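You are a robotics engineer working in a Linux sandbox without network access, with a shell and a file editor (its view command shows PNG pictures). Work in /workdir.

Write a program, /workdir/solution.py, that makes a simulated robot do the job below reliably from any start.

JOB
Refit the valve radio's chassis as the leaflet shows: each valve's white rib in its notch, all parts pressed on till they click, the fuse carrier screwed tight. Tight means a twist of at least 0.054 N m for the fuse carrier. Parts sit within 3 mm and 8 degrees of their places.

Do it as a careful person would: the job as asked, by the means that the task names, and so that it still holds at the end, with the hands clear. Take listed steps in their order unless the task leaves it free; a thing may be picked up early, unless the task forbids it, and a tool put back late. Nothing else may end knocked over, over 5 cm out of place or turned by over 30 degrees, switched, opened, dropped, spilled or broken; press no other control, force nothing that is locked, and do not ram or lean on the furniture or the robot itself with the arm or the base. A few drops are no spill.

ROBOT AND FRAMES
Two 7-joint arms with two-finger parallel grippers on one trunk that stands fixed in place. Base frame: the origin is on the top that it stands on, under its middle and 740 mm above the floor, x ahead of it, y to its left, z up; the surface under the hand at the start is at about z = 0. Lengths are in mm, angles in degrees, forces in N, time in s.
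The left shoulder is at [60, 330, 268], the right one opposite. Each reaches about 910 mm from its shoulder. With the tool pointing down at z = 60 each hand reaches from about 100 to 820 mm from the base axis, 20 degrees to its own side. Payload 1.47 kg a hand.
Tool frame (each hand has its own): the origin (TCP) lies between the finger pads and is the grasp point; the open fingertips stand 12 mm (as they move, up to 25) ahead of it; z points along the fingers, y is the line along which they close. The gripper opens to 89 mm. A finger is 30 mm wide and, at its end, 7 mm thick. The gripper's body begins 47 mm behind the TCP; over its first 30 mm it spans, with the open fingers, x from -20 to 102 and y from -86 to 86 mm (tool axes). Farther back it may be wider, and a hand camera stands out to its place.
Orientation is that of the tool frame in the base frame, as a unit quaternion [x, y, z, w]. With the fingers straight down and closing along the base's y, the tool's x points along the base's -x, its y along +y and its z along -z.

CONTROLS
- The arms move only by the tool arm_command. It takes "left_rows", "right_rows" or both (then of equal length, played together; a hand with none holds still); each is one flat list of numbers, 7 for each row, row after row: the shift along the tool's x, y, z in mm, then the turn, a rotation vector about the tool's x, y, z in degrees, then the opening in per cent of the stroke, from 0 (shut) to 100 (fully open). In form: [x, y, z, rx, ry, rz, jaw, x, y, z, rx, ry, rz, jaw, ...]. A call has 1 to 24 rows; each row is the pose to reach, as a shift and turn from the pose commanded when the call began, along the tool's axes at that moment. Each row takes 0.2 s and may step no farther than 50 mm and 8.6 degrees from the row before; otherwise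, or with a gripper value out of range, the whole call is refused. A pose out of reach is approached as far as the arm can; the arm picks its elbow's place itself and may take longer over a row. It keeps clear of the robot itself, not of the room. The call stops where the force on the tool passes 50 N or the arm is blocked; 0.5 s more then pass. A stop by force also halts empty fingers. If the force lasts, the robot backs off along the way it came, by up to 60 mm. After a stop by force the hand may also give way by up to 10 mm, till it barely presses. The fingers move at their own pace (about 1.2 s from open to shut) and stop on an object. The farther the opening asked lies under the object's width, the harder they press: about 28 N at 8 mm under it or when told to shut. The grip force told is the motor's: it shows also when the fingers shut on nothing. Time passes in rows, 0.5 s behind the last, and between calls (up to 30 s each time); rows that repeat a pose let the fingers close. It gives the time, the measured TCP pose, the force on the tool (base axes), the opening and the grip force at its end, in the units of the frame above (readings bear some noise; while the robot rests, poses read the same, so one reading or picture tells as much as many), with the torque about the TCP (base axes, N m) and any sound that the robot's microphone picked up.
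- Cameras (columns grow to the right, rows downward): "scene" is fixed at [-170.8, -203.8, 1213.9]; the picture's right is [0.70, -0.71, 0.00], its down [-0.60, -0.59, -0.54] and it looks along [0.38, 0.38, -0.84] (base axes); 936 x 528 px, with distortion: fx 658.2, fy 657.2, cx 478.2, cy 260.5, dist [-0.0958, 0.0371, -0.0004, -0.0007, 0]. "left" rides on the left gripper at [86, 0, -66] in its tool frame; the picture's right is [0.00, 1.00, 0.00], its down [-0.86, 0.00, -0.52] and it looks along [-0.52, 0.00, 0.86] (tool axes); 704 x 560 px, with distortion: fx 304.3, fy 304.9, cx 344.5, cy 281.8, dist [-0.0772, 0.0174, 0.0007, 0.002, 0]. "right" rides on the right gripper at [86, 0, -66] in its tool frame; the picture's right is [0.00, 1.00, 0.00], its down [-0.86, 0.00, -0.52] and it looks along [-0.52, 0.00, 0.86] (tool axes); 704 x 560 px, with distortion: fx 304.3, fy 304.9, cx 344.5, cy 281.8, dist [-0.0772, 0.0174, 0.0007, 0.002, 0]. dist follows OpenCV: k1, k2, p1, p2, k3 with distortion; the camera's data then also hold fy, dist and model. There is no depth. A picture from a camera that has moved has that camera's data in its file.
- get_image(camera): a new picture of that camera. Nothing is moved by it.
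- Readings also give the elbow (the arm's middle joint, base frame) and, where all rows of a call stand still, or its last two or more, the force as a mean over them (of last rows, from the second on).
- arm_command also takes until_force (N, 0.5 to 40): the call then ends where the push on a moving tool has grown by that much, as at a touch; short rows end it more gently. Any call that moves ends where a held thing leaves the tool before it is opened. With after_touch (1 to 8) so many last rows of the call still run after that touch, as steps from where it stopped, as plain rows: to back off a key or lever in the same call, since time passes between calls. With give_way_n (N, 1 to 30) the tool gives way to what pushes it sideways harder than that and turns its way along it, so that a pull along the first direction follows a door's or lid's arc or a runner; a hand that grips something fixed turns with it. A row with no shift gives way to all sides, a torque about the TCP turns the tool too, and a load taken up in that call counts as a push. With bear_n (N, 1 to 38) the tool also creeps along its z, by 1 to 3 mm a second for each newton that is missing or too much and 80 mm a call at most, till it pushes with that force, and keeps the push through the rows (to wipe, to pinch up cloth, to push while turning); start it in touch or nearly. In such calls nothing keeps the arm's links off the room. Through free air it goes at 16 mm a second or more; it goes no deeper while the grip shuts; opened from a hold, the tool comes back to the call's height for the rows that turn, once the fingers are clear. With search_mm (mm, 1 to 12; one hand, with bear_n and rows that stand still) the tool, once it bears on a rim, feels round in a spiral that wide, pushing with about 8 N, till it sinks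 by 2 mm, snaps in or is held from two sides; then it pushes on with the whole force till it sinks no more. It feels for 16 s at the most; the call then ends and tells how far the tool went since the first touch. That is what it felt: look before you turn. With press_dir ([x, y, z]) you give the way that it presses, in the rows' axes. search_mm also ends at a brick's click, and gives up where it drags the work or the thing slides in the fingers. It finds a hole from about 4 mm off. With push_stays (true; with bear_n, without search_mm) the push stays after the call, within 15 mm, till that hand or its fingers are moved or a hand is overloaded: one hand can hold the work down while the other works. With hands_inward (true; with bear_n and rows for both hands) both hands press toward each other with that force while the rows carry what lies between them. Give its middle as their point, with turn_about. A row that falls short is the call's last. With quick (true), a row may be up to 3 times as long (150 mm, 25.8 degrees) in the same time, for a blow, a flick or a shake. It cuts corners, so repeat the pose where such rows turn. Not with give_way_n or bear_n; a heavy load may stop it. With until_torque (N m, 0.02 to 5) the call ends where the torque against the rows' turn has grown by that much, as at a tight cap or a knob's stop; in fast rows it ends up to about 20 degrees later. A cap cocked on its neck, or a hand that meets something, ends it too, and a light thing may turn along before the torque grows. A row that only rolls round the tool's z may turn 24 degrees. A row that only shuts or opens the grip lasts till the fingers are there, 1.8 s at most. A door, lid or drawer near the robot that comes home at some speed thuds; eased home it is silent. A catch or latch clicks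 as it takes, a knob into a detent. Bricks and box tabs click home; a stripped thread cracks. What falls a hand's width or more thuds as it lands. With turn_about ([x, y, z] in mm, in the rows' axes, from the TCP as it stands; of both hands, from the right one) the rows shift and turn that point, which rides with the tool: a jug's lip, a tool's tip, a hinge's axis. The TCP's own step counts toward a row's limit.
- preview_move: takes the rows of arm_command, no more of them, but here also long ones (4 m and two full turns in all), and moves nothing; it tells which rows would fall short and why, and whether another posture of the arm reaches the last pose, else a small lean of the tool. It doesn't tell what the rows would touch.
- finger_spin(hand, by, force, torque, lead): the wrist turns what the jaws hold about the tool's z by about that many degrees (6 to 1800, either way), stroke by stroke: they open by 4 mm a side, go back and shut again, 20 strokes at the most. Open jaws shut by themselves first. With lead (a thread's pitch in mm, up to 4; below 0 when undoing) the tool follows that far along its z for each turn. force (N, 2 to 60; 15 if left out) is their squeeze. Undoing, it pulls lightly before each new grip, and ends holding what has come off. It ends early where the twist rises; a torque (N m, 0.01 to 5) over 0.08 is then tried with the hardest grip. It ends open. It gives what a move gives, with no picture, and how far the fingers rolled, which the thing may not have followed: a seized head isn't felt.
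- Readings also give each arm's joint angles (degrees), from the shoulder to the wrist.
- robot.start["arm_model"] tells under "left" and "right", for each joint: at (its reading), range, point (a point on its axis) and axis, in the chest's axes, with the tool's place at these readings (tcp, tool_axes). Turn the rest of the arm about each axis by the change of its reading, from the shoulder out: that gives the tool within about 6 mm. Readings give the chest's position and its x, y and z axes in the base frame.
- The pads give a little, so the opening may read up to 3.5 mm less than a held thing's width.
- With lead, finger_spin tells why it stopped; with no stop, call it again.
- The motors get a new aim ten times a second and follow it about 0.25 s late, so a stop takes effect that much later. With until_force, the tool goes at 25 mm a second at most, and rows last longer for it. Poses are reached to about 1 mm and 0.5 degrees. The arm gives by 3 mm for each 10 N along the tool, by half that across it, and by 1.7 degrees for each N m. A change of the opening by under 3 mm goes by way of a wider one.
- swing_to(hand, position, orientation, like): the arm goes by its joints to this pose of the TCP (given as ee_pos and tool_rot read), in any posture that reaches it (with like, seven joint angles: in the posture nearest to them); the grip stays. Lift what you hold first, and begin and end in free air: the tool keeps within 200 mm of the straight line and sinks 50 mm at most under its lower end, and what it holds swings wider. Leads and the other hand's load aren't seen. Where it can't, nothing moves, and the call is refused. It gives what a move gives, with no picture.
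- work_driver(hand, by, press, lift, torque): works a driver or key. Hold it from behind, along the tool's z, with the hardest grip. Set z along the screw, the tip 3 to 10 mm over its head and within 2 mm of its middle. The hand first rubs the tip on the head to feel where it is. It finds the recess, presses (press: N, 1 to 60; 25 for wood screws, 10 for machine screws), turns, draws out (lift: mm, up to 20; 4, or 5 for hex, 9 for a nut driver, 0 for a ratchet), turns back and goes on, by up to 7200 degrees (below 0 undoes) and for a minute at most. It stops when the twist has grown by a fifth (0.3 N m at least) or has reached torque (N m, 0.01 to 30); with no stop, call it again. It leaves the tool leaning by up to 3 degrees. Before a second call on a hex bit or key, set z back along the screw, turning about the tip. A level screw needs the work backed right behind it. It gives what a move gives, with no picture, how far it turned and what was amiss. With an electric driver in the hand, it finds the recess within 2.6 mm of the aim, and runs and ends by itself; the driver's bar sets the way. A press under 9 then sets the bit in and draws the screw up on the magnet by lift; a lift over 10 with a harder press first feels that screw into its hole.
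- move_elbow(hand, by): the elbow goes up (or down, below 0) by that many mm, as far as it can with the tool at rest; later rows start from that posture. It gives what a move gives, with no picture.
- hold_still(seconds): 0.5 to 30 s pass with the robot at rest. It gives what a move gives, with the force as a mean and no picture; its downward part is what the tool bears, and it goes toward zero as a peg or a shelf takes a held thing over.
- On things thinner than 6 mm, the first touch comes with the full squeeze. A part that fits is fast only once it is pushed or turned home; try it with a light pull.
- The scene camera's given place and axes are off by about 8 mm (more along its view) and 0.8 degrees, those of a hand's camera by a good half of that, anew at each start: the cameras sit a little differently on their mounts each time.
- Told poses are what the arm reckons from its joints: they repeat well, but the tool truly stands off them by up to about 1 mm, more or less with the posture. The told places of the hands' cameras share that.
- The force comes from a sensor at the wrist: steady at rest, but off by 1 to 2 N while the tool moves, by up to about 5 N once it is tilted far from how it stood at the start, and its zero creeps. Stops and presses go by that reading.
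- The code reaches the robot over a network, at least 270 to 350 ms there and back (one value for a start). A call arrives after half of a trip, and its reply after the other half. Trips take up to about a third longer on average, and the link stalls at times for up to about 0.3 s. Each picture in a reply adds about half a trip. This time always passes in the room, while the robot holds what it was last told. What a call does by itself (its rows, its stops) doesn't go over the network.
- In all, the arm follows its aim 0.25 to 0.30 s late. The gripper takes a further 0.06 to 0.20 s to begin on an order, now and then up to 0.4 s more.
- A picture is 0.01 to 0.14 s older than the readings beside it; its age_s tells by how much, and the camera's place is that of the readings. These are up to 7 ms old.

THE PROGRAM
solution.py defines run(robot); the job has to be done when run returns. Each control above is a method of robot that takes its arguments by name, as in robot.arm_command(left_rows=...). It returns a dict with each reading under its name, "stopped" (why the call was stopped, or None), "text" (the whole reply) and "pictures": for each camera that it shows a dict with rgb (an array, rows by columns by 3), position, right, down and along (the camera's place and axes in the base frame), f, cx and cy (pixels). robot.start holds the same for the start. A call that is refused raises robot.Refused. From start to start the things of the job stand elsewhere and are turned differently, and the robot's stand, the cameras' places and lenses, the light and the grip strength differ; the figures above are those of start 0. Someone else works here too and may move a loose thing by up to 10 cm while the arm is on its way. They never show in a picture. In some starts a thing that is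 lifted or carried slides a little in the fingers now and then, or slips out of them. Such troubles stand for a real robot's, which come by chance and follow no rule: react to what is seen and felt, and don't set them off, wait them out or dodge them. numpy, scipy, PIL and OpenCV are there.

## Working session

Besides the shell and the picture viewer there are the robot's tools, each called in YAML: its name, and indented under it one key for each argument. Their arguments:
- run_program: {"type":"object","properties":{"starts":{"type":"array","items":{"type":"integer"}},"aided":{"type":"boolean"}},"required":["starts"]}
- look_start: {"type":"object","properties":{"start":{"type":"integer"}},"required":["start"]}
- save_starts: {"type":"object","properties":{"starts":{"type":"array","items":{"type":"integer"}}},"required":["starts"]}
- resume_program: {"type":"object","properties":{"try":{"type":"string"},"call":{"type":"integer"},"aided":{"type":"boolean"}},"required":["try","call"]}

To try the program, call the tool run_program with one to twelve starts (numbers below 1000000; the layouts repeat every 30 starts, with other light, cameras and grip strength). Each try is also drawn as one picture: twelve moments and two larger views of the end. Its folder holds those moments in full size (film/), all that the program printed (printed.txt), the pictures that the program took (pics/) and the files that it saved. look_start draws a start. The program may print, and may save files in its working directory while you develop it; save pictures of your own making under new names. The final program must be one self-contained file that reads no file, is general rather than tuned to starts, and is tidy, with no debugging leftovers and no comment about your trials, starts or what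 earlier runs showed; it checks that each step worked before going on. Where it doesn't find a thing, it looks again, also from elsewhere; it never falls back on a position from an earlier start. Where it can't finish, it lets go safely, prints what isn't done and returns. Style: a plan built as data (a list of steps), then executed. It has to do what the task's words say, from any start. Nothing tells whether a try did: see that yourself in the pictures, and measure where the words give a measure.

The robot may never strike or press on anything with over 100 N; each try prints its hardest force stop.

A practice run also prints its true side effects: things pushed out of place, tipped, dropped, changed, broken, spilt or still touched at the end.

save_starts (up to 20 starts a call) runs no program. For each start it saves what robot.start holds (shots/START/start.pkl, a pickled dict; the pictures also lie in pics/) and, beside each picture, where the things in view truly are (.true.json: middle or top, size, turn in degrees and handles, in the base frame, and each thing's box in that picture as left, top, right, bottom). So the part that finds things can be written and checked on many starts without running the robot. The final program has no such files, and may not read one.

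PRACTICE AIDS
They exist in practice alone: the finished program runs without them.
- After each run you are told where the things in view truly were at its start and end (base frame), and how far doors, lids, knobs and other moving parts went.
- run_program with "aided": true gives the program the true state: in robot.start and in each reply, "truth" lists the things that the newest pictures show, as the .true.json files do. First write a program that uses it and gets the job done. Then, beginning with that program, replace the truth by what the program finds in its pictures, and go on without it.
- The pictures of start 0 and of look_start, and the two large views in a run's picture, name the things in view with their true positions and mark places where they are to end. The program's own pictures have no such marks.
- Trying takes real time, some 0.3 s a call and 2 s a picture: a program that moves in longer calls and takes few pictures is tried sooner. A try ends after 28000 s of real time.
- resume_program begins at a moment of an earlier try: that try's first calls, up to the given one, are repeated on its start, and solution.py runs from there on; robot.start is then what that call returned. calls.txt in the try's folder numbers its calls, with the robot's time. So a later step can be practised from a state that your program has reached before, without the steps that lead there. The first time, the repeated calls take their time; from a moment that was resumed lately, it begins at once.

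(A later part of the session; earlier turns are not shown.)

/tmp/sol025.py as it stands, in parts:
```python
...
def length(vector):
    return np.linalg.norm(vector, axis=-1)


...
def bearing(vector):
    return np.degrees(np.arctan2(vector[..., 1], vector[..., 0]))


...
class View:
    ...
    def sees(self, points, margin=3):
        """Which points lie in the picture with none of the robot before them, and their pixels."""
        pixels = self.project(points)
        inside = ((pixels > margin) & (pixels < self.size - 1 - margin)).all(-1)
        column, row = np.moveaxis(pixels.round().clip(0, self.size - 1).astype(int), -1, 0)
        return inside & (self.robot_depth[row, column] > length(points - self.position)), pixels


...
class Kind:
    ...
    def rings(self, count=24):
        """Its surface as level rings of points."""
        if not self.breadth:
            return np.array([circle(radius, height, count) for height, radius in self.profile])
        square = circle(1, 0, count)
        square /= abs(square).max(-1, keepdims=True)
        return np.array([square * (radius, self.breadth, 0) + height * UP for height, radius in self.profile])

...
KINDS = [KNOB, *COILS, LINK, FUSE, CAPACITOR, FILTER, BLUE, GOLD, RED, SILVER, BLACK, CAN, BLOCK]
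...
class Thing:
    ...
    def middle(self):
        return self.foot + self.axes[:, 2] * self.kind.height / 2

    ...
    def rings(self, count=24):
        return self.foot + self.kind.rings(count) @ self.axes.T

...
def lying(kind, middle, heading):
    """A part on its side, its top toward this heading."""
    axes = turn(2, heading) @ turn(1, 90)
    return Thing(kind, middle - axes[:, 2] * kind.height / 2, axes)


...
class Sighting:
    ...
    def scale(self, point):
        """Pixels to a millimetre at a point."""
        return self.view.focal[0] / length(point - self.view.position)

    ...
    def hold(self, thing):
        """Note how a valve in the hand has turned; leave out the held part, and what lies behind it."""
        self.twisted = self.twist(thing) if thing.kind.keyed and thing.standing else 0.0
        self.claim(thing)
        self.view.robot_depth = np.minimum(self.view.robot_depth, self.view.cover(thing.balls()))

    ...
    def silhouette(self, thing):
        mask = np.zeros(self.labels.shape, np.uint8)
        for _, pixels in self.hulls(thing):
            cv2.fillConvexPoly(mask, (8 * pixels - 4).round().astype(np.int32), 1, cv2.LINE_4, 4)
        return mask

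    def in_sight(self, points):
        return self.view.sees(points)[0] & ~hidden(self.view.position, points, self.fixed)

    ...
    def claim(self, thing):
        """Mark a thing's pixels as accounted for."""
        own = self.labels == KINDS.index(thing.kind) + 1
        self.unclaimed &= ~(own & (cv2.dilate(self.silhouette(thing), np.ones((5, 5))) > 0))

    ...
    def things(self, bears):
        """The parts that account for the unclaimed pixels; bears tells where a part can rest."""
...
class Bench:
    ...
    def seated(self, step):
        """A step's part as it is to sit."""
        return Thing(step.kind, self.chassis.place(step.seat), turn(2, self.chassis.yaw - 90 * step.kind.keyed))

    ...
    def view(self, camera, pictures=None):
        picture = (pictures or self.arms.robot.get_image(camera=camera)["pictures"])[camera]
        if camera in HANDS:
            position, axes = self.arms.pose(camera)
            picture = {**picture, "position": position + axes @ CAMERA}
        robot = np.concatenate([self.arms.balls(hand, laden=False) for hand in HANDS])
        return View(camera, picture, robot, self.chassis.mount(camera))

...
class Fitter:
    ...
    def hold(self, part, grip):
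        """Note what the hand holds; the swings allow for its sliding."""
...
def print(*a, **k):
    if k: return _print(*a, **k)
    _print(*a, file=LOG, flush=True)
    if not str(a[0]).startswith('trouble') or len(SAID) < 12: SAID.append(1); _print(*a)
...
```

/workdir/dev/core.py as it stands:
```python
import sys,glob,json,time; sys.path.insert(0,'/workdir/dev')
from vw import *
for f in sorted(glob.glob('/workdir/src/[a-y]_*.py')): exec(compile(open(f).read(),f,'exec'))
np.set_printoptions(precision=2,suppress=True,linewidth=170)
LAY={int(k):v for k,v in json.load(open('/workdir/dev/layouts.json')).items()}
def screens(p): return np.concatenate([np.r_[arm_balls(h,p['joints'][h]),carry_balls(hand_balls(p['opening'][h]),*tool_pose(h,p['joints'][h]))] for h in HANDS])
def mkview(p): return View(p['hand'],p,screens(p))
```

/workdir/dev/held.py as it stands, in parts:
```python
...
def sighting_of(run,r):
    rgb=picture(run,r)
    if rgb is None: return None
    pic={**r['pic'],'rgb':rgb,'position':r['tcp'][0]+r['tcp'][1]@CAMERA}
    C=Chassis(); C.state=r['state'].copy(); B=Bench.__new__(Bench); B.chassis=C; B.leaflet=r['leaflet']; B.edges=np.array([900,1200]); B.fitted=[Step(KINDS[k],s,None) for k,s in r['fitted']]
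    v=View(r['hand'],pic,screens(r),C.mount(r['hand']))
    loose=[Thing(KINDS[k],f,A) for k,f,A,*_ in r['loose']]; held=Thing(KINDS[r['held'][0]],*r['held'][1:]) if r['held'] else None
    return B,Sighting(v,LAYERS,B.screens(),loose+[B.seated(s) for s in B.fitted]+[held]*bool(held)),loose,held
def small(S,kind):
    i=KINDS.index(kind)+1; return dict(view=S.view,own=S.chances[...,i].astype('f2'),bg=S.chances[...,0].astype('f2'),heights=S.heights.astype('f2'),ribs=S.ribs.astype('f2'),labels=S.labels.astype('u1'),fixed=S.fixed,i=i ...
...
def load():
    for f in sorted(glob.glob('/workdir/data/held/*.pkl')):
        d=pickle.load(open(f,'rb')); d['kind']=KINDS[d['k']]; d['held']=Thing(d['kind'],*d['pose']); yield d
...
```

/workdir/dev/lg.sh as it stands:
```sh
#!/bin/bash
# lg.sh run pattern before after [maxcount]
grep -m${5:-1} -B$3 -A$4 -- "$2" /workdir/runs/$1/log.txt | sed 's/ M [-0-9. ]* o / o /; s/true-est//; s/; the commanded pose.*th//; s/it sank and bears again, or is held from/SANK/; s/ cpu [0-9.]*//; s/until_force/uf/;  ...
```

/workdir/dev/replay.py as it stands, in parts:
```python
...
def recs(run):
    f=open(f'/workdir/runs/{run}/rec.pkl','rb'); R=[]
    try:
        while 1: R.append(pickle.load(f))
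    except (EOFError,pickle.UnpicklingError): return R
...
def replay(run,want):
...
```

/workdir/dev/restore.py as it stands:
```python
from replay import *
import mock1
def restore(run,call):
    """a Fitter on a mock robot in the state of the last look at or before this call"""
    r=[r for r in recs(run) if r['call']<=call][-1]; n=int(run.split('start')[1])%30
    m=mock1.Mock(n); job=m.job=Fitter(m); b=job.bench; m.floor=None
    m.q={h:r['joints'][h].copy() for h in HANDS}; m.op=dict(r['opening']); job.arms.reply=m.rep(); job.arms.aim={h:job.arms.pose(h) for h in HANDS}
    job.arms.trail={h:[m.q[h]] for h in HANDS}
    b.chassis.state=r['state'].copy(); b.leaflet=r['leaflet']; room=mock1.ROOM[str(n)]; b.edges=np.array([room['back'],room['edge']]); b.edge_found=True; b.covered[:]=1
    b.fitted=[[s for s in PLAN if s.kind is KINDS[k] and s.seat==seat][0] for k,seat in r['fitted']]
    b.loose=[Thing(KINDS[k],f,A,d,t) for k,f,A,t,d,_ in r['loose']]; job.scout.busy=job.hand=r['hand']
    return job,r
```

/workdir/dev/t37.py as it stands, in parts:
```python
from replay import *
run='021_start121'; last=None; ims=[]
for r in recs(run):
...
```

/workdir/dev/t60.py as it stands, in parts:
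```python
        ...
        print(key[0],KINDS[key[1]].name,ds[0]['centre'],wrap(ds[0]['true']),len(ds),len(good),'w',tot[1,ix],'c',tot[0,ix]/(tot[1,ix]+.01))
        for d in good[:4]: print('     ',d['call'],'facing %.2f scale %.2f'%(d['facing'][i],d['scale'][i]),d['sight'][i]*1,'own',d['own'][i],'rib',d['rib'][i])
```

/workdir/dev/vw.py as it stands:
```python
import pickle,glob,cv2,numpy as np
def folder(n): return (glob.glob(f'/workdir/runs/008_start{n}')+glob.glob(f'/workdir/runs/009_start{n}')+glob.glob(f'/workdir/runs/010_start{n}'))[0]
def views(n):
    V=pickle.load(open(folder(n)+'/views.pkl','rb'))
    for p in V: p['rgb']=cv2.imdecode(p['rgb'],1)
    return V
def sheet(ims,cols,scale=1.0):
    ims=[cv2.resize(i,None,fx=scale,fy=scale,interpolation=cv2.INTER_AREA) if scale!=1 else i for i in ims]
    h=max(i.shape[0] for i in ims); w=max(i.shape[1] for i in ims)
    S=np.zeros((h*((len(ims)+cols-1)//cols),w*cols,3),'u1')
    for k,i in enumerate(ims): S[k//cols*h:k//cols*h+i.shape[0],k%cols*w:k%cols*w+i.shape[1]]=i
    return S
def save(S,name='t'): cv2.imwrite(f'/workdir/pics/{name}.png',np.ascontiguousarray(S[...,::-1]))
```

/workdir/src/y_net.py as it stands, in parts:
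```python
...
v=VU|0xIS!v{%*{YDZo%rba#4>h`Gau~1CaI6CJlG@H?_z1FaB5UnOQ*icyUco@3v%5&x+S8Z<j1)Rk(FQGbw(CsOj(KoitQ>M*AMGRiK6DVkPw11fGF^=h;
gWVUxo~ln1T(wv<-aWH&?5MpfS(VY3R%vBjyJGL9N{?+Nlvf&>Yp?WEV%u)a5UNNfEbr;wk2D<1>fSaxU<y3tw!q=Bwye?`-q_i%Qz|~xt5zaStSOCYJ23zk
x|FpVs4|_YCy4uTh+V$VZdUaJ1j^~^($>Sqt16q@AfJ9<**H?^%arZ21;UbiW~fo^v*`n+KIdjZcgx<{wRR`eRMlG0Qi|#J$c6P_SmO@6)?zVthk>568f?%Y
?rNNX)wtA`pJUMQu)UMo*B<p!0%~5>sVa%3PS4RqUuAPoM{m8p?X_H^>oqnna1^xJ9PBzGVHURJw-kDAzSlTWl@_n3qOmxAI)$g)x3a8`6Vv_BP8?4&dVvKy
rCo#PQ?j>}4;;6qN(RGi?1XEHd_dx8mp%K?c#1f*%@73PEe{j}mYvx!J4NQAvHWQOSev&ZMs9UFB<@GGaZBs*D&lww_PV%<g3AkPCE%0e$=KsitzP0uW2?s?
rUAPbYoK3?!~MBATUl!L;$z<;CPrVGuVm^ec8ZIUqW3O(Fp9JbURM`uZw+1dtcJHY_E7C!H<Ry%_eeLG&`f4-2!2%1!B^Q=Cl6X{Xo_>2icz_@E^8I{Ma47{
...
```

```bash
cd /workdir/dev; cat t41.py; cat > t64.py <<'E'
from replay import *
from vw import sheet,save
run='025_start260'; ims=[]; n=0; P=np.array([340,-283,20.])
for r,B,S,loose,held in replay(run,lambda r: 366<=r['call']<=470 and length(r['eye'][0]-P)<520):
    seen,p=S.view.sees(P); p=p.round().astype(int)
    if not seen: continue
    for t in [B.seated(s) for s in B.fitted]: S.claim(t)
    f=[x for x in S.things(B.bears) if length(x.middle-P)<50]
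    print(r['call'],'scale %.2f'%S.scale(P),[(x.kind.name,x.standing,x.middle.round(),round(float(bearing(x.axes[:,2]))),round(x.trust,1),round(x.doubt,1)) for x in f])
    a=np.pad(S.view.rgb,((60,60),(60,60),(0,0)))[p[1]:p[1]+120,p[0]:p[0]+120]; ims.append(cv2.resize(a,None,fx=1.5,fy=1.5))
    if r['call']>470: break
save(sheet(ims[:21],7))
print([t for t in r['truth'] if 'scree' in t['name']])
E
OMP_NUM_THREADS=1 timeout 280 python3 t64.py
```

```text
from held import *
run,name,lo,hi=sys.argv[1],sys.argv[2],int(sys.argv[3]),int(sys.argv[4]); kind=[k for k in KINDS if k.name==name][0]; ims=[]
for r in recs(run):
    t=[t for t in r['truth'] if t['name']==name and t['tilt']>45]
    if not(t and lo<=r['call']<=hi): continue
    B,S,loose,held=sighting_of(run,r); c=np.array(t[0]['centre'],float); px=S.view.project(c).round().astype(int)
    if not S.view.sees(c)[0]: continue
    i=KINDS.index(kind)+1; n,P,sz,_=cv2.connectedComponentsWithStats((S.labels==i).astype('u1')); 
    crop=lambda im:cv2.copyMakeBorder(im,200,200,200,200,0)[px[1]+125:px[1]+275,px[0]+125:px[0]+275]
    up=lambda a:cv2.resize(a,None,fx=2,fy=2,interpolation=0)
    lab=up(np.dstack([S.chances[...,i],S.heights*(S.labels==i),1-S.chances[...,0]-S.chances[...,i]])*255).clip(0,255).astype('u1'); im=S.view.rgb.copy(); out=[]
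    if n>1:
        patch=P==1+sz[1:,4].argmax(); row,col=np.nonzero(patch); pixels=np.c_[col,row]*2+.5
        for g in S.guesses(kind,pixels,S.heights[row,col],0.):
            f=S.refine(g,S.SLIDE if g.standing and not kind.breadth else S.SLIDE_AND_TURN); out.append('%s %.2f d%.1f e%.0f/%.0f a%.0f'%('SL'[not g.standing],S.agreement(f,patch),f.doubt,length(g.middle-c),length(f.middle-c),wrap(bearing(f.axes[:,2])-t[0]['yaw']+90)))
            for p in S.view.project(S.contour(f)[0]).round().astype(int): cv2.circle(im,tuple(map(int,p)),0,(0,255,0) if g.standing else (0,255,255))
    print(r['call'],'scale %.1f'%S.scale(c),*out,sep=' | '); cv2.putText(a:=crop(im).copy(),str(r['call']),(2,12),0,.5,(255,255,0),1); ims.append(np.hstack([a,crop(lab)]))
save(sheet(ims[:30],5))
370 scale 0.83 [('screening can', np.True_, array([ 350., -281.,   32.]), 0, np.float64(0.3), np.float64(5.9)), ('screening can', np.True_, array([ 336., -296.,   32.]), 0, np.float64(0.3), np.float64(6.5))]
375 scale 0.72 [('screening can', np.False_, array([ 340., -283.,   20.]), -100, np.float64(0.1), np.float64(6.9))]
384 scale 0.77 []
397 scale 0.74 [('screening can', np.False_, array([ 342., -282.,   20.]), -98, np.float64(0.3), np.float64(4.1))]
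401 scale 1.02 [('screening can', np.False_, array([ 341., -283.,   20.]), 82, np.float64(0.4), np.float64(3.4))]
406 scale 0.71 [('screening can', np.False_, array([ 341., -281.,   20.]), -99, np.float64(0.2), np.float64(6.4))]
408 scale 1.20 [('screening can', np.True_, array([ 341., -278.,   32.]), 0, np.float64(0.6), np.float64(5.4))]
417 scale 0.79 [('screening can', np.False_, array([ 340., -284.,   20.]), -99, np.float64(0.2), np.float64(6.4))]
430 scale 0.94 [('screening can', np.True_, array([ 337., -286.,   32.]), 0, np.float64(0.1), np.float64(7.9)), ('screening can', np.True_, array([ 346., -247.,   32.]), 0, np.float64(0.4), np.float64(6.5))]
433 scale 0.87 [('screening can', np.False_, array([ 341., -283.,   20.]), -101, np.float64(0.1), np.float64(7.4))]
445 scale 1.01 [('screening can', np.False_, array([ 341., -283.,   20.]), -99, np.float64(0.2), np.float64(6.0))]
447 scale 0.86 [('screening can', np.False_, array([ 340., -281.,   20.]), -99, np.float64(0.4), np.float64(3.7))]
453 scale 1.37 [('screening can', np.True_, array([ 345., -280.,   32.]), 0, np.float64(1.4), np.float64(2.8)), ('screening can', np.True_, array([ 335., -296.,   32.]), 0, np.float64(1.8), np.float64(1.3))]
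[{'name': 'screening can', 'centre': [340.0, -283.0, 20.0], 'size': [39.0, 39.0, 64.0], 'yaw': 170.0, 'tilt': 90, 'foot_top_z': [-5.0, 45.0]}, {'name': 'screening can', 'centre': [615.0, -346.0, 32.0], 'size': [39.0, 39.0, 64.0], 'yaw': -134.0, 'tilt': 0, 'foot_top_z': [0.0, 64.0]}, {'name': 'screening can', 'centre': [497.0, -330.0, 32.0], 'size': [39.0, 39.0, 64.0], 'yaw': -147.0, 'tilt': 0, 'foot_top_z': [0.0, 64.0]}]
```

```bash
cd /workdir; W=150 dev/lg.sh 025_start261 "REFUSED" 3 2 6;  W=150 dev/lg.sh 025_start244 "REFUSED" 3 2 6
```

```text
 343 arm_c l 826.3 [ 73.2 439.1 188.3] F [-1.2 0.6 -1.9] o 28.8 27.8 
== set down
 344 swing l 829.3 [244.3 520.9 262.3] F [-0.9 0.4 -1.7] o 28.8 27.6 
 REFUSED swing_to it found no way there; nothing moved
 REFUSED swing_to it found no way there; nothing moved
 347 swing l 832.8 [369.9 555.2 348.7] F [-0.4 0.0 -0.9] o 28.8 27.8 
 REFUSED swing_to it found no way there; nothing moved
 REFUSED swing_to it found no way there; nothing moved
 REFUSED swing_to it found no way there; nothing moved
 REFUSED swing_to it found no way there; nothing moved
 352 swing l 838.1 [346.8 432.9 187.4] F [-0.5 1.1 -2.4] o 28.8 27.7 
 353 swing l 839.5 [347.2 433.3 277.4] F [-0.5 1.1 -2.9] o 28.8 27.7 
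 265 arm_c l 647.9 [ 75.6 455.1 55.8] F [ 0.2 -0.3 0.1] o 28.8 26.7 
 266 arm_c l 650.2 [ 76.0 454.9 187.7] F [ 0.1 -0.2 -0.4] o 28.8 26.9 
== set down
 REFUSED swing_to it found no way there; nothing moved
 268 swing l 653.0 [410.2 310.8 325.8] F [-0.1 -0.2 -0.3] o 28.8 27.1 
 269 swing l 656.3 [ 309.6 -152.1 188.8] F [ 0.0 -0.2 -0.3] o 28.8 27.1 
```

View /workdir/pics/t.png

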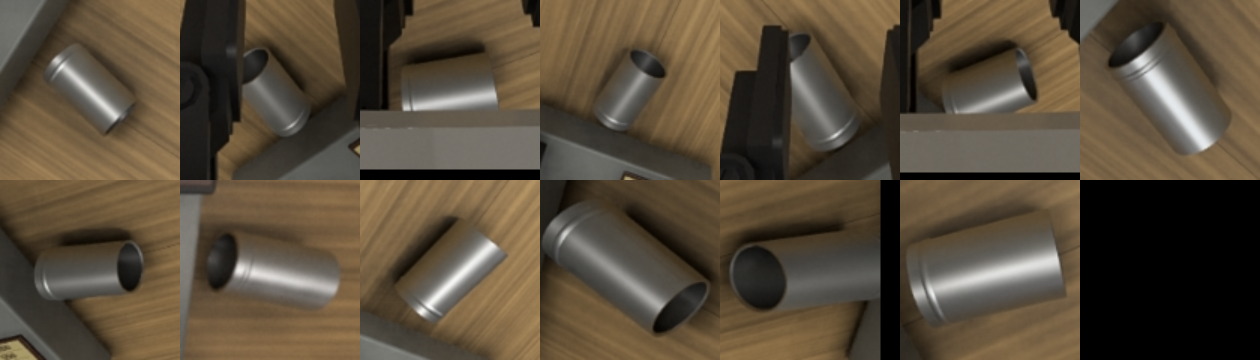

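```bash
cd /workdir/dev; cat held.py | head -40; cat t42.py; ls -la /workdir/data | grep -v "r0[12]"; cat t43.py | head -40
```

```text
from replay import *
def sighting_of(run,r):
    rgb=picture(run,r)
    if rgb is None: return None
    pic={**r['pic'],'rgb':rgb,'position':r['tcp'][0]+r['tcp'][1]@CAMERA}
    C=Chassis(); C.state=r['state'].copy(); B=Bench.__new__(Bench); B.chassis=C; B.leaflet=r['leaflet']; B.edges=np.array([900,1200]); B.fitted=[Step(KINDS[k],s,None) for k,s in r['fitted']]
    v=View(r['hand'],pic,screens(r),C.mount(r['hand']))
    loose=[Thing(KINDS[k],f,A) for k,f,A,*_ in r['loose']]; held=Thing(KINDS[r['held'][0]],*r['held'][1:]) if r['held'] else None
    return B,Sighting(v,LAYERS,B.screens(),loose+[B.seated(s) for s in B.fitted]+[held]*bool(held)),loose,held
def small(S,kind):
    i=KINDS.index(kind)+1; return dict(view=S.view,own=S.chances[...,i].astype('f2'),bg=S.chances[...,0].astype('f2'),heights=S.heights.astype('f2'),ribs=S.ribs.astype('f2'),labels=S.labels.astype('u1'),fixed=S.fixed,i=i)
def big(d):
    S=Sighting.__new__(Sighting); S.view=d['view']; S.fixed=d['fixed']; S.chances=np.zeros(d['own'].shape+(len(KINDS)+1,),'f4'); S.chances[...,0]=d['bg']; S.chances[...,d['i']]=d['own']
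    S.heights=d['heights'].astype('f4'); S.ribs=d['ribs'].astype('f4'); S.labels=d['labels'].astype(int); S.unclaimed=S.labels>0; return S
def load():
    for f in sorted(glob.glob('/workdir/data/held/*.pkl')):
        d=pickle.load(open(f,'rb')); d['kind']=KINDS[d['k']]; d['held']=Thing(d['kind'],*d['pose']); yield d
if __name__=='__main__':
  os.makedirs('/workdir/data/held',exist_ok=True)
  for run in sys.argv[1:]:
    for r in recs(run):
        if r.get('held'):
            o=sighting_of(run,r)
            if o is None: continue
            B,S,loose,held=o; t=tnear(r,held.kind,held.middle,40)
            if t: pickle.dump(dict(run=run,call=r['call'],phase=r['phase'],k=KINDS.index(held.kind),pose=(held.foot,held.axes),truth=t,tcp=r['tcp'],opening=r['opening'][r['hand']],**small(S,held.kind)),open(f'/workdir/data/held/{run}_{r["call"]:04d}.pkl','wb'))
"""lying grips in the states of the topple runs"""
from restore import *
def lyrec(run):
    f=open(f'/workdir/runs/{run}/lying.pkl','rb'); R=[]
    try:
        while 1: R.append(pickle.load(f))
    except EOFError: return R
if __name__=='__main__':
  for run in sys.argv[1:]:
    R=recs(run); c=[r['call'] for r in R if r['phase']=='lying'][-1]; job,r=restore(run,c)
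    for u in job.bench.loose:
        if not u.standing:
            t=time.time(); w=job.planner.shifting(u,'left'); s=''
            if w:
                h,g,st=w; s='%s pitch %.0f cost %.0f contact %d'%(h,np.degrees(np.arccos(-g.axes[2,2])),st.cost,pad_contact(u.kind,Grip(g.position[None],g.axes[None],g.width))[0])
                for i,spot in enumerate(job.planner.spots(h,h)[:12]):
                    way=job.planner.resting(h,g,u.kind,spot)
                    if way: s+=' -> spot %d %s %s'%(i,spot,way[0].standing); break
            else: s='hindr %s'%[o.kind.name for o in job.planner.hindrances(u,'left')]
            print(run,u.kind.name,u.middle,s,'%.1f s'%(time.time()-t))
total 1007156
drwxr-xr-x  3 agent agent     4096 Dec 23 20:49 .
drwxr-xr-x 14 agent agent     4096 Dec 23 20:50 ..
drwxr-xr-x  2 agent agent    36864 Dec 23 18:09 held
-rw-r--r--  1 agent agent 12118289 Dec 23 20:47 ribs4.pkl
-rw-r--r--  1 agent agent  8971934 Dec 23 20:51 ribs4b.pkl
-rw-r--r--  1 agent agent  4213733 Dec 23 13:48 s0.pkl
-rw-r--r--  1 agent agent  4802728 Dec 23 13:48 s1.pkl
-rw-r--r--  1 agent agent  4705001 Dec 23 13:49 s10.pkl
-rw-r--r--  1 agent agent  4002007 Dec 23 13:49 s11.pkl
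-rw-r--r--  1 agent agent  4154466 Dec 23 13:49 s12.pkl
-rw-r--r--  1 agent agent  5030933 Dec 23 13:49 s13.pkl
-rw-r--r--  1 agent agent  3444228 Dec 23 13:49 s14.pkl
-rw-r--r--  1 agent agent  4814702 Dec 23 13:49 s15.pkl
-rw-r--r--  1 agent agent  4530222 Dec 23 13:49 s16.pkl
-rw-r--r--  1 agent agent  4785522 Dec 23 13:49 s17.pkl
-rw-r--r--  1 agent agent  4209378 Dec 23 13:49 s18.pkl
-rw-r--r--  1 agent agent  4594386 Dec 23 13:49 s19.pkl
-rw-r--r--  1 agent agent  4244163 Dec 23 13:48 s2.pkl
-rw-r--r--  1 agent agent  4404471 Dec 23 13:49 s20.pkl
-rw-r--r--  1 agent agent  4585068 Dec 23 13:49 s21.pkl
-rw-r--r--  1 agent agent  4525919 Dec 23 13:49 s22.pkl
-rw-r--r--  1 agent agent  4005022 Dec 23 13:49 s23.pkl
-rw-r--r--  1 agent agent  5198708 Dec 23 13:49 s24.pkl
-rw-r--r--  1 agent agent  4834940 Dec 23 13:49 s25.pkl
-rw-r--r--  1 agent agent  3869298 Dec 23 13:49 s26.pkl
-rw-r--r--  1 agent agent  4714522 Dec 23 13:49 s27.pkl
-rw-r--r--  1 agent agent  3928626 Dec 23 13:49 s28.pkl
-rw-r--r--  1 agent agent  4500822 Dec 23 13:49 s29.pkl
-rw-r--r--  1 agent agent  4379482 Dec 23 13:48 s3.pkl
-rw-r--r--  1 agent agent  4866383 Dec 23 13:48 s4.pkl
-rw-r--r--  1 agent agent  4483256 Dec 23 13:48 s5.pkl
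-rw-r--r--  1 agent agent  4580807 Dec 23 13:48 s6.pkl
-rw-r--r--  1 agent agent  4217413 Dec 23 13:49 s7.pkl
-rw-r--r--  1 agent agent  4843273 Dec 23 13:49 s8.pkl
-rw-r--r--  1 agent agent  4770094 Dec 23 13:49 s9.pkl
-rw-r--r--  1 agent agent 15533956 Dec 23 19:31 t022_start183.pkl
-rw-r--r--  1 agent agent 14402430 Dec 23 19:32 t022_start195.pkl
-rw-r--r--  1 agent agent 18329911 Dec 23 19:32 t023_start181.pkl
-rw-r--r--  1 agent agent 19808518 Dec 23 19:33 t023_start185.pkl
-rw-r--r--  1 agent agent 16748182 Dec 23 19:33 t023_start187.pkl
-rw-r--r--  1 agent agent 21582322 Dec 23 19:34 t023_start189.pkl
-rw-r--r--  1 agent agent 27096658 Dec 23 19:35 t023_start193.pkl
-rw-r--r--  1 agent agent 21601884 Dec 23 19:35 t023_start206.pkl
-rw-r--r--  1 agent agent 17303082 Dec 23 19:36 t023_start209.pkl
"""which swings were refused: replay a set_down against the log"""
from restore import *
import re
def go(run,call,limit=150):
    M=pickle.load(open(f'/workdir/runs/{run}/moves.pkl','rb')); m=[m for m in M if m[0]==call][0]; job,r=restore(run,call); hand=m[1]; mock=job.robot
    L=open(f'/workdir/runs/{run}/log.txt').read().split('\n'); i=[i for i,l in enumerate(L) if l.startswith('   %d arm_c'%call)][0]
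    op=float(re.search(r' o ([\d.]+)',L[i]).group(1)); name=[l for l in L[:i] if l.startswith('== pick')][-1]; kind=[k for k in KINDS if k.name in name][0]
    th=min([t for t in job.bench.loose if t.kind is kind],key=lambda t:length((t.middle-m[4][0])[:2])); job.bench.loose.remove(th)
    p,R=[x for x in M if x[0]<call][-1][4]; grip=Grip((p-th.foot)@th.axes,th.axes.T@R,2*kind.radius)
    mock.q[hand]=m[5]; mock.op[hand]=op; job.arms.reply=mock.rep(); job.arms.aim[hand]=job.arms.pose(hand); job.hand=hand; job.hold(th,grip); job.arms.trail[hand]=[m[5]]
    seq=[None if 'REFUSED' in l else np.array(re.search(r'\[([^\]]*)\]',l).group(1).split(),float) for l in L[i+1:] if 'REFUSED' in l or ' swing ' in l][:limit]; out=[]
    class Done(Exception): pass
    def swing_to(hand,position,orientation,like):
        if not seq: raise Done
        e=seq.pop(0); q0=mock.q[hand].copy(); like=np.array(like); way=q0+np.linspace(0,1,40)[:,None]*(like-q0)
        g=job.arms.gaps(hand,way,job.bench.airspace(),hand_balls(op),job.arms.balls(OTHER[hand])); tr=tool_pose(hand,way)[0]
        print('REF' if e is None else 'ok ' if length(e-position)<8 else '???',q0.round(),like.round(),np.round(position),'gaps',g.min(0).round(),'sink %.0f'%(min(tr[0,2],tr[-1,2])-tr[:,2].min()))
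        if e is None: raise mock.Refused
        if length(e-position)>8: raise Done
        mock.q[hand]=like; return mock.rep()
    mock.swing_to=swing_to
    try: job.set_down(hand)
    except (Done,Trouble): pass
np.set_printoptions(formatter={'float':lambda x:'%.0f'%x})
go('023_start187',421,45); print(); go('023_start189',381,30)
```

```bash
cd /workdir/dev; cat lab6.py; cat x_topple.py; sed -n 1,200p net.py | grep -n "data\|glob\|argv\|weights\|prob" | head -30
```

```text
"""training data of the topple runs"""
from lab4 import *
allt=pickle.load(open('tracks2.pkl','rb'))
def topple_data(run,show=()):
    n=int(run.split('start')[1]); R=records(run); TR=allt[run]; D=[]; ims=[]; late=[KNOB,*COILS]; stand=[]; static=static_things(n%30)
    for u in TR: u['kind']=KINDS[u['k']]; u['bad']|=u['id']==40
    for r in R:
        for t in r['truth']:
            if 'chassis' in t['name'] or t['tilt']>6 or kind_of(t['name']) not in late: continue
            k,f,A=tpose(t); own=[s for s in stand if s[0] is k and length(s[1]-f)<2.5]
            if own: own[0][3].append(r['call'])
            elif f[2]<50: stand.append([k,f,A,[r['call']]])
    got={h:[] for h in HANDS}
    for r in R:
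        if r['phase']=='pick' and not r['held'] and r['eye'][0][2]<240:
            c=[t for t in r['truth'] if 'chassis' not in t['name'] and t['tilt']<3 and length(np.array(t['centre'])-r['tcp'][0])[()]<130]
            if c: got[r['hand']]+=shift(rview(r),[[*tpose(min(c,key=lambda t:length(np.array(t['centre'])-r['tcp'][0]))),'loose']],MAST,np.zeros(3),5)
    offs={h:np.r_[np.median(got[h],0),0] if len(got[h])>3 else np.zeros(3) for h in HANDS}
    for r in R:
        if r['phase']=='survey': continue
        C=Chassis(); C.state=r['state']; T=[]; ign=[]; wide=[]; held=r['held'] and Thing(KINDS[r['held'][0]],*r['held'][1:]); full=len(r['truth'])>=16; heldin=False
        def lyer(u,c):
            if u['bad']: ign.append((c,u['kind']))
            else: T.append([u['kind'],c-u['A'][:,2]*u['kind'].height/2,u['A'],'other' if abs(u['A'][2,2])<.5 or u['A'][2,2]<0 else 'loose'])
        for t in r['truth']:
            if 'chassis' in t['name']: continue
            k=kind_of(t['name']); c=np.array(t['centre'],float)
            if held and held.kind is k and length(held.middle-c)<40:
                heldin=True
                if t['tilt']<4 and held.standing: T.append([*tpose(t),'held'])
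                else: ign.append((c,k))
            elif t['tilt']<=6: T.append([*tpose(t),'loose'])
            else: lyer([u for u in TR if u['kind'] is k and length(u['c']-c)<2.6][0],c)
        if held and not heldin: ign.append((held.middle,held.kind))
        have=lambda k,c:any(u[0] is k and length(Thing(*u[:3]).middle-c)<15 for u in T) or any(kk is k and length(cc-c)<15 for cc,kk in ign)
        T.append([*[u for u in static if u[0] is BLOCK][0],'loose'])
        if full:
            for u in TR:
                if u['calls'][0]<=r['call']<=u['calls'][-1] and not have(u['kind'],u['c']): lyer(u,u['c'])
            for k,f,A,calls in stand:
                if calls[0]<=r['call']<=calls[-1] and not have(k,f+UP*k.height/2): T.append([k,f,A,'loose'])
            for k,f,A in static:
                if k is KNOB and not have(k,f+UP*10) and any(KINDS[i] is k and length(g-f)<5 for i,g,*_ in r['loose']): T.append([k,f,A,'loose'])
        for i,f,A,trust,*_ in r['loose']:
            th=Thing(KINDS[i],f,A)
            if th.kind in late and trust>1 and not have(th.kind,th.middle): ign.append((th.middle,th.kind))
            if th.kind in late and not have(th.kind,th.middle+1e-3) or th.kind in late and not th.standing and any(kk is th.kind and length(cc-th.middle)<1 for cc,kk in ign):
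                if not th.standing and (trust<=0 or trust>1): wide.append(th.middle)
        w=rview(r,r['found']>0); fixed=MAST+[prism(C.place((0,0,0)),PLATE_HALF,C.yaw,45)]; op=r['opening'][r['hand']]
        (p0,A0),(p1,A1)=r['told_eye'],(w.position,w.axes); Rm=A1@A0.T; tp,tA=p1+Rm@(r['tcp'][0]-p0),Rm@r['tcp'][1]
        for u in T:
            if u[3]=='held': u[3]='other'
        shift(w,T,fixed,offs[r['hand']]); balls=label_balls(r); own=length(balls[:,:3]-r['tcp'][0])<200; balls[own,:3]=p1+(balls[own,:3]-p0)@Rm.T
        wt=[(5 if u[2][2,2]<.5 else .4)*(3 if length((Thing(*u[:3]).middle-tp)[:2])<70 and u[2][2,2]<.5 else 1) for u in T]
        lab,cen=render(w,[u[:3] for u in T],r['state'][12:],r['leaflet'],np.r_[balls,MASTB],(tp,tA,op),[(C.place((*m,0)),rr,t) for m,rr,t in STUBS],wt)
        odd=np.isin(render.inst,[i for i,u in enumerate(T) if u[2][2,2]<.5 and u[0].keyed]).astype('u1'); lab[...,1]=lab[...,1]&254|cv2.dilate(odd,np.ones((17,17)))
        for c,k in ign: lab[w.cover(np.r_[c,k.height/2+k.radius*.6][None])<60000,2]=0
        for c in wide: lab[(w.cover(np.r_[c,60][None])<60000)&(lab[...,0]==0),2]=0
        d=pack(w,lab,cen,n); d['lsb']=True; d['w']=1.6 if any(x[3]>1 for x in cen) else .4; D.append(d)
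        if r['call'] in show or show==1 and len(D)%20==0: ims.append(overlay(w.rgb,lab)[40:460,110:590])
    print(run,len(R),len(D),offs,flush=True); pickle.dump(D,open(f'/workdir/data/t{run}.pkl','wb')); return ims
if __name__=='__main__':
    for i,run in enumerate(TRUNS):
        ims=topple_data(run,type('A',(int,),{'__contains__':lambda s,x:False})(1))
        save(sheet(ims,3),'lab_'+run)
LY = []; SPY = []; LAID = []
_let_go = Fitter.let_go
def _let_go2(F, place):
    if not place.standing: LAID.append(place.axes)
    _let_go(F, place)
Fitter.let_go = _let_go2
_absorb = Bench.absorb
def _absorb2(b, sighting, seated):
    _absorb(b, sighting, seated)
    F = SPY and SPY[0]
    if not F: return
    for t in truths(F.robot):
        if 'chassis' in t['name']: continue
        k = [k for k in KINDS if k.name.endswith(t['name'].replace(' wave', ''))][0]; c = np.array(t['centre'], float)
        if t['tilt'] < 30:
            for u in LY[:]:
                if u.kind is k and not u.seen and length(u.middle - c) < 45: LY.remove(u); b.loose = [v for v in b.loose if v is not u]
            continue
        if F.part and F.part.kind is k and length(F.held().middle - c) < 40: continue
        own = [u for u in LY if u.kind is k and length(u.middle - c) < 250]
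        if own: u = min(own, key=lambda u: length(u.middle - c))
        else: u = Thing(k, c, LAID[-1] if LAID else turn(2, t['yaw'] - 90) @ turn(1, 90)); LY.append(u)
        A = u.axes if k is LINK else max((turn(2, t['yaw'] + s) @ turn(1, t['tilt'] if t['tilt'] > 150 else 90) for s in (90, -90)), key=lambda A: A[:, 2] @ u.axes[:, 2])
        u.axes, u.foot, u.trust, u.doubt, u.seen = A, c - A[:, 2] * k.height / 2, 4, 1, b.looks
    b.loose = [v for v in b.loose if v not in LY and not any(v.overlaps(u) or v.kind is u.kind and length(v.middle - u.middle) < 50 for u in LY)] + LY
    pickle.dump((F.robot.n, [(KINDS.index(u.kind), u.foot, u.axes, u.seen == b.looks) for u in LY], truths(F.robot) and F.robot.truth), LYF); LYF.flush()
Bench.absorb = _absorb2
LYF = open('lying.pkl', 'wb')
def topple(F, kind, rng, over):
    b, A, P, S = F.bench, F.arms, F.planner, F.scout
    stock = [t for t in b.stock(kind) if t.standing]
    if not stock: return
    way = P.fetching(stock[0], None, (0, 15), S.busy)
    if not way: return
    F.pick(stock[0], *way); spots = P.spots(F.hand, F.hand)[:12]; spots = [spots[i] for i in rng.permutation(len(spots))]
    if over: spots = [b.chassis.place((rng.uniform(-140, 140), rng.uniform(-50, 40), 95)) for _ in range(4)] + spots
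    for spot in spots:
        way = P.putting(F.hand, F.grip, Thing(kind, spot, np.eye(3)), rng.uniform(0, 360, 4))
        if way and S.go(F.hand, way[1].joints): break
    else: return
    F.bring(*way); p, R = F.grip.tool(way[0]); lean = rng.uniform(30, 55)
    R2 = max((R @ turn(1, s * lean) for s in (1, -1)), key=lambda R: R[2, 0])
    A.move(F.hand, axes=R2, step=20)
    if rng.random() < .5: b.look(F.hand, F.held())
    A.move(F.hand, np.r_[p[:2], max(p[2] + 8, 40)], step=5, until_force=4)
    h = F.held(); d = turn(2, bearing(h.axes[:, 2])) @ turn(1, 90); LY.append(Thing(kind, h.foot * (1, 1, 0) + 12 * UP, d, 1, 4))
    F.hold(None, None); A.move(F.hand, jaw=70, dwell=4); F.rise(); A.move(F.hand, axes=R, step=20); F.phase = 'lying'; b.look(F.hand)
    t = true_near(F.robot, kind, LY[-1].middle); log('TOPPLED', kind.name, 'over' if over else '', 'toward %.0f' % bearing(d[:, 2]), h.foot, t)
    if t and t['tilt'] < 30 and length(np.array(t['centre']) - h.foot) < 70: b.loose.remove(LY.pop())
def stand(F, u):
    way = F.planner.shifting(u, F.scout.busy)
    if not way: log('NOGRIP', u.kind.name, u.middle); return
    try: F.pick(u, *way)
    finally:
        if F.part: LY.remove(u)
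    F.set_down(F.hand); log('STOOD', u.kind.name, 'pitch %.0f' % np.degrees(np.arccos(-way[1].axes[2, 2])), true_near(F.robot, u.kind, F.arms.pose(F.hand)[0] * (1, 1, 0)))
def execute(F):
    SPY.append(F); b, S = F.bench, F.scout; rng = np.random.default_rng(int(abs(b.chassis.state[12]) * 1000))
    rest = [CAN, CAN, COILS[rng.integers(3)], COILS[rng.integers(3)], CAPACITOR, FILTER, FUSE, FUSE, LINK]
    order = [BLUE, GOLD, RED, SILVER, BLACK] + [rest[i] for i in rng.permutation(9)[:6]]
    for i in rng.permutation(len(order)):
        attempt(F, topple, F, order[i], rng, rng.random() < .2)
        if F.part: attempt(F, F.set_down, F.hand)
        if F.part: return
    for i in range(44):
        u = LY[i % len(LY)]; F.phase = 'lying'; d = rng.choice((200, 240, 300, 380))
        hand = S.visit([u.middle], lambda h, eye, axes, own: rng.uniform(.1, 1) * (b.clarity(eye, axes, u.middle[None], own)[0] > 0), (d - 20, d + 40))
        if hand: b.look(hand)
    for u in itertools.islice(itertools.chain(list(LY), (v for _ in 'a' for v in list(LY))), 16):
        if abs(u.axes[2, 2]) < .5: attempt(F, stand, F, u)
        if F.part: attempt(F, F.set_down, F.hand)
        if F.part: return
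    PLAN.clear()
1:import numpy as np, cv2, pickle, glob, sys, time, os
84:    out,steps,lr0=sys.argv[1],int(sys.argv[2]),float(sys.argv[3]); rng=np.random.default_rng(int(time.time()))
85:    P=init(rng); old=pickle.load(open(sys.argv[4],'rb')); P['outb'][17]=-5
91:    for f in glob.glob('/workdir/data/*.pkl'):
```

```bash
cd /workdir/dev; mkdir -p cache; mv ../data/ribs4*.pkl cache/; sed -n 84,125p net.py; cat > t65.py <<'E'
# cache net outputs for looks that show lying parts
from held import *
import zlib,copy
allt=pickle.load(open('tracks2.pkl','rb'))
def items(run,every,calls=(0,1e9)):
    out=[]; n=0
    for r in recs(run):
        if not calls[0]<=r['call']<=calls[1] or not r['truth']: continue
        L=[t for t in r['truth'] if 70<t.get('tilt',0)<110 and 'chassis' not in t['name'] and length(np.array(t['centre'])-r['eye'][0])<480 and t['centre'][2]<30]
        if not L: continue
        n+=1
        if n%every: continue
        o=sighting_of(run,r)
        if o is None: continue
        B,S,loose,held=o
        if held: S.hold(held)
        for t in [B.seated(s) for s in B.fitted]: S.claim(t)
        for t in L:
            k=[k for k in KINDS if k.name.endswith(t['name'].replace(' wave',''))][0]; c=np.array(t['centre'],float)
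            u=[u for u in allt.get(run,[]) if KINDS[u['k']] is k and length(u['c']-c)<2.6 and not u['bad']]
            head=bearing(u[0]['A'][:,2]) if u else t['yaw']-90; th=lying(k,c,head)
            if S.in_sight(th.rings(6).reshape(-1,3)).mean()<.7: continue
            d=small(S,k); v=d['view']=copy.copy(S.view); v.rgb=v.smooth=None; d['unclaimed']=S.unclaimed.copy(); d['ribs']=d['ribs']*0
            m=cv2.dilate(S.silhouette(th),np.ones((41,41)))>0
            for key in ('own','heights'): d[key]=d[key]*m
            d['labels']=d['labels']*m; d['bg']=np.where(m,d['bg'],1).astype('f2')
            out.append(dict(run=run,call=r['call'],k=KINDS.index(k),c=c,head=head,signed=bool(u),state=B.chassis.state,leaflet=B.leaflet,z=zlib.compress(pickle.dumps(d),1)))
    return out
if __name__=='__main__':
    part=int(sys.argv[2]); out=[]
    jobs=[(r,3,(0,1e9)) for r in allt]+[('025_start260',3,(366,1200)),('021_start121',3,(0,1e9))]
    for j in jobs[part::2]:
        out+=items(*j); print(j[0],len(out),flush=True)
    pickle.dump(out,open(f'cache/ly{sys.argv[1]}_{part}.pkl','wb'))
E
export OMP_NUM_THREADS=1; (timeout 560 python3 t65.py 5 0 > /tmp/a.txt 2>&1 &); timeout 560 python3 t65.py 5 1; sleep 20; cat /tmp/a.txt; ls -la cache
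```

```text
    out,steps,lr0=sys.argv[1],int(sys.argv[2]),float(sys.argv[3]); rng=np.random.default_rng(int(time.time()))
    P=init(rng); old=pickle.load(open(sys.argv[4],'rb')); P['outb'][17]=-5
    for k,v in old.items():
        if P[k].shape!=v.shape and k in SPEC: P[k]*=.3; P[k][:,v.shape[1]:,:v.shape[2]]=0
        P[k][tuple(slice(0,n) for n in v.shape)]=v
    N=Net(P)
    hold=set(eval(os.environ.get('HOLD','[]'))); D=[]; blob=open('/tmp/blob.bin','wb')
    for f in glob.glob('/workdir/data/*.pkl'):
        for d in pickle.load(open(f,'rb')):
            if d['n']%30 in hold: continue
            for key in('jpg','lab'): at=blob.tell(); blob.write(d[key].tobytes()); d[key]=(at,blob.tell())
            D.append(d)
    blob.close(); blob=np.memmap('/tmp/blob.bin','u1','r')
    for d in D:
        for key in('jpg','lab'): d[key]=blob[slice(*d[key])]
    pw=np.array([d.get('w',1.) for d in D]); pw/=pw.sum(); print(len(D),sum(v.size for v in P.values()),flush=True)
    M={k:np.zeros_like(v) for k,v in P.items()}; V={k:np.zeros_like(v) for k,v in P.items()}; pool=[]; st=0; t0=time.time()
    for it in range(1,steps+1):
        lr=lr0*min(1,it/100,(steps-it+1)/(.6*steps)+.01)
        while len(pool)<150: pool+=list(crops(D[rng.choice(len(D),p=pw)],rng,4))
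        for _ in range(8):
            x,t=pool.pop(rng.integers(len(pool))); y,back=N.run(x); g,l=loss(y,t); back(g); st=st+l
        for k in P:
            g=N.G[k]; M[k]=.93*M[k]+.07*g
            if k in SPEC and k!='out':
                u=(.93*M[k]+.07*g).reshape(-1,g.shape[-1]); P[k]*=np.float32(1-lr*.02); P[k]-=np.float32(lr)*ortho(u).reshape(g.shape)
            else: V[k]=.99*V[k]+.01*g*g; P[k]-=np.float32(lr*.3)*M[k]/(np.sqrt(V[k]/(1-.99**it))+1e-7)
            g[:]=0
        if it%250==0 or it==30:
            print(it,round(time.time()-t0),'loss %.4f h %.3f miss %.3f fp %.3f rib miss %.3f fp %.3f'%(st[0]/2000,st[1]/st[2]/2,st[3]/st[2],st[4]/st[2],st[6]/st[5],st[7]/st[5]),flush=True); st=0; pickle.dump(P,open(out,'wb'))
    pickle.dump(P,open(out,'wb'))
022_start195 53
023_start185 101
023_start189 191
023_start206 287
025_start260 315
022_start183 36
023_start181 127
023_start187 222
023_start193 276
023_start209 336
021_start121 375
total 47760
drwxr-xr-x 2 agent agent     4096 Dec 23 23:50 .
drwxr-xr-x 3 agent agent     4096 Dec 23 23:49 ..
-rw-r--r-- 1 agent agent 15257327 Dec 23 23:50 ly5_0.pkl
-rw-r--r-- 1 agent agent 12545405 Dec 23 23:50 ly5_1.pkl
-rw-r--r-- 1 agent agent 12118289 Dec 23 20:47 ribs4.pkl
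-rw-r--r-- 1 agent agent  8971934 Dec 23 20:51 ribs4b.pkl
```

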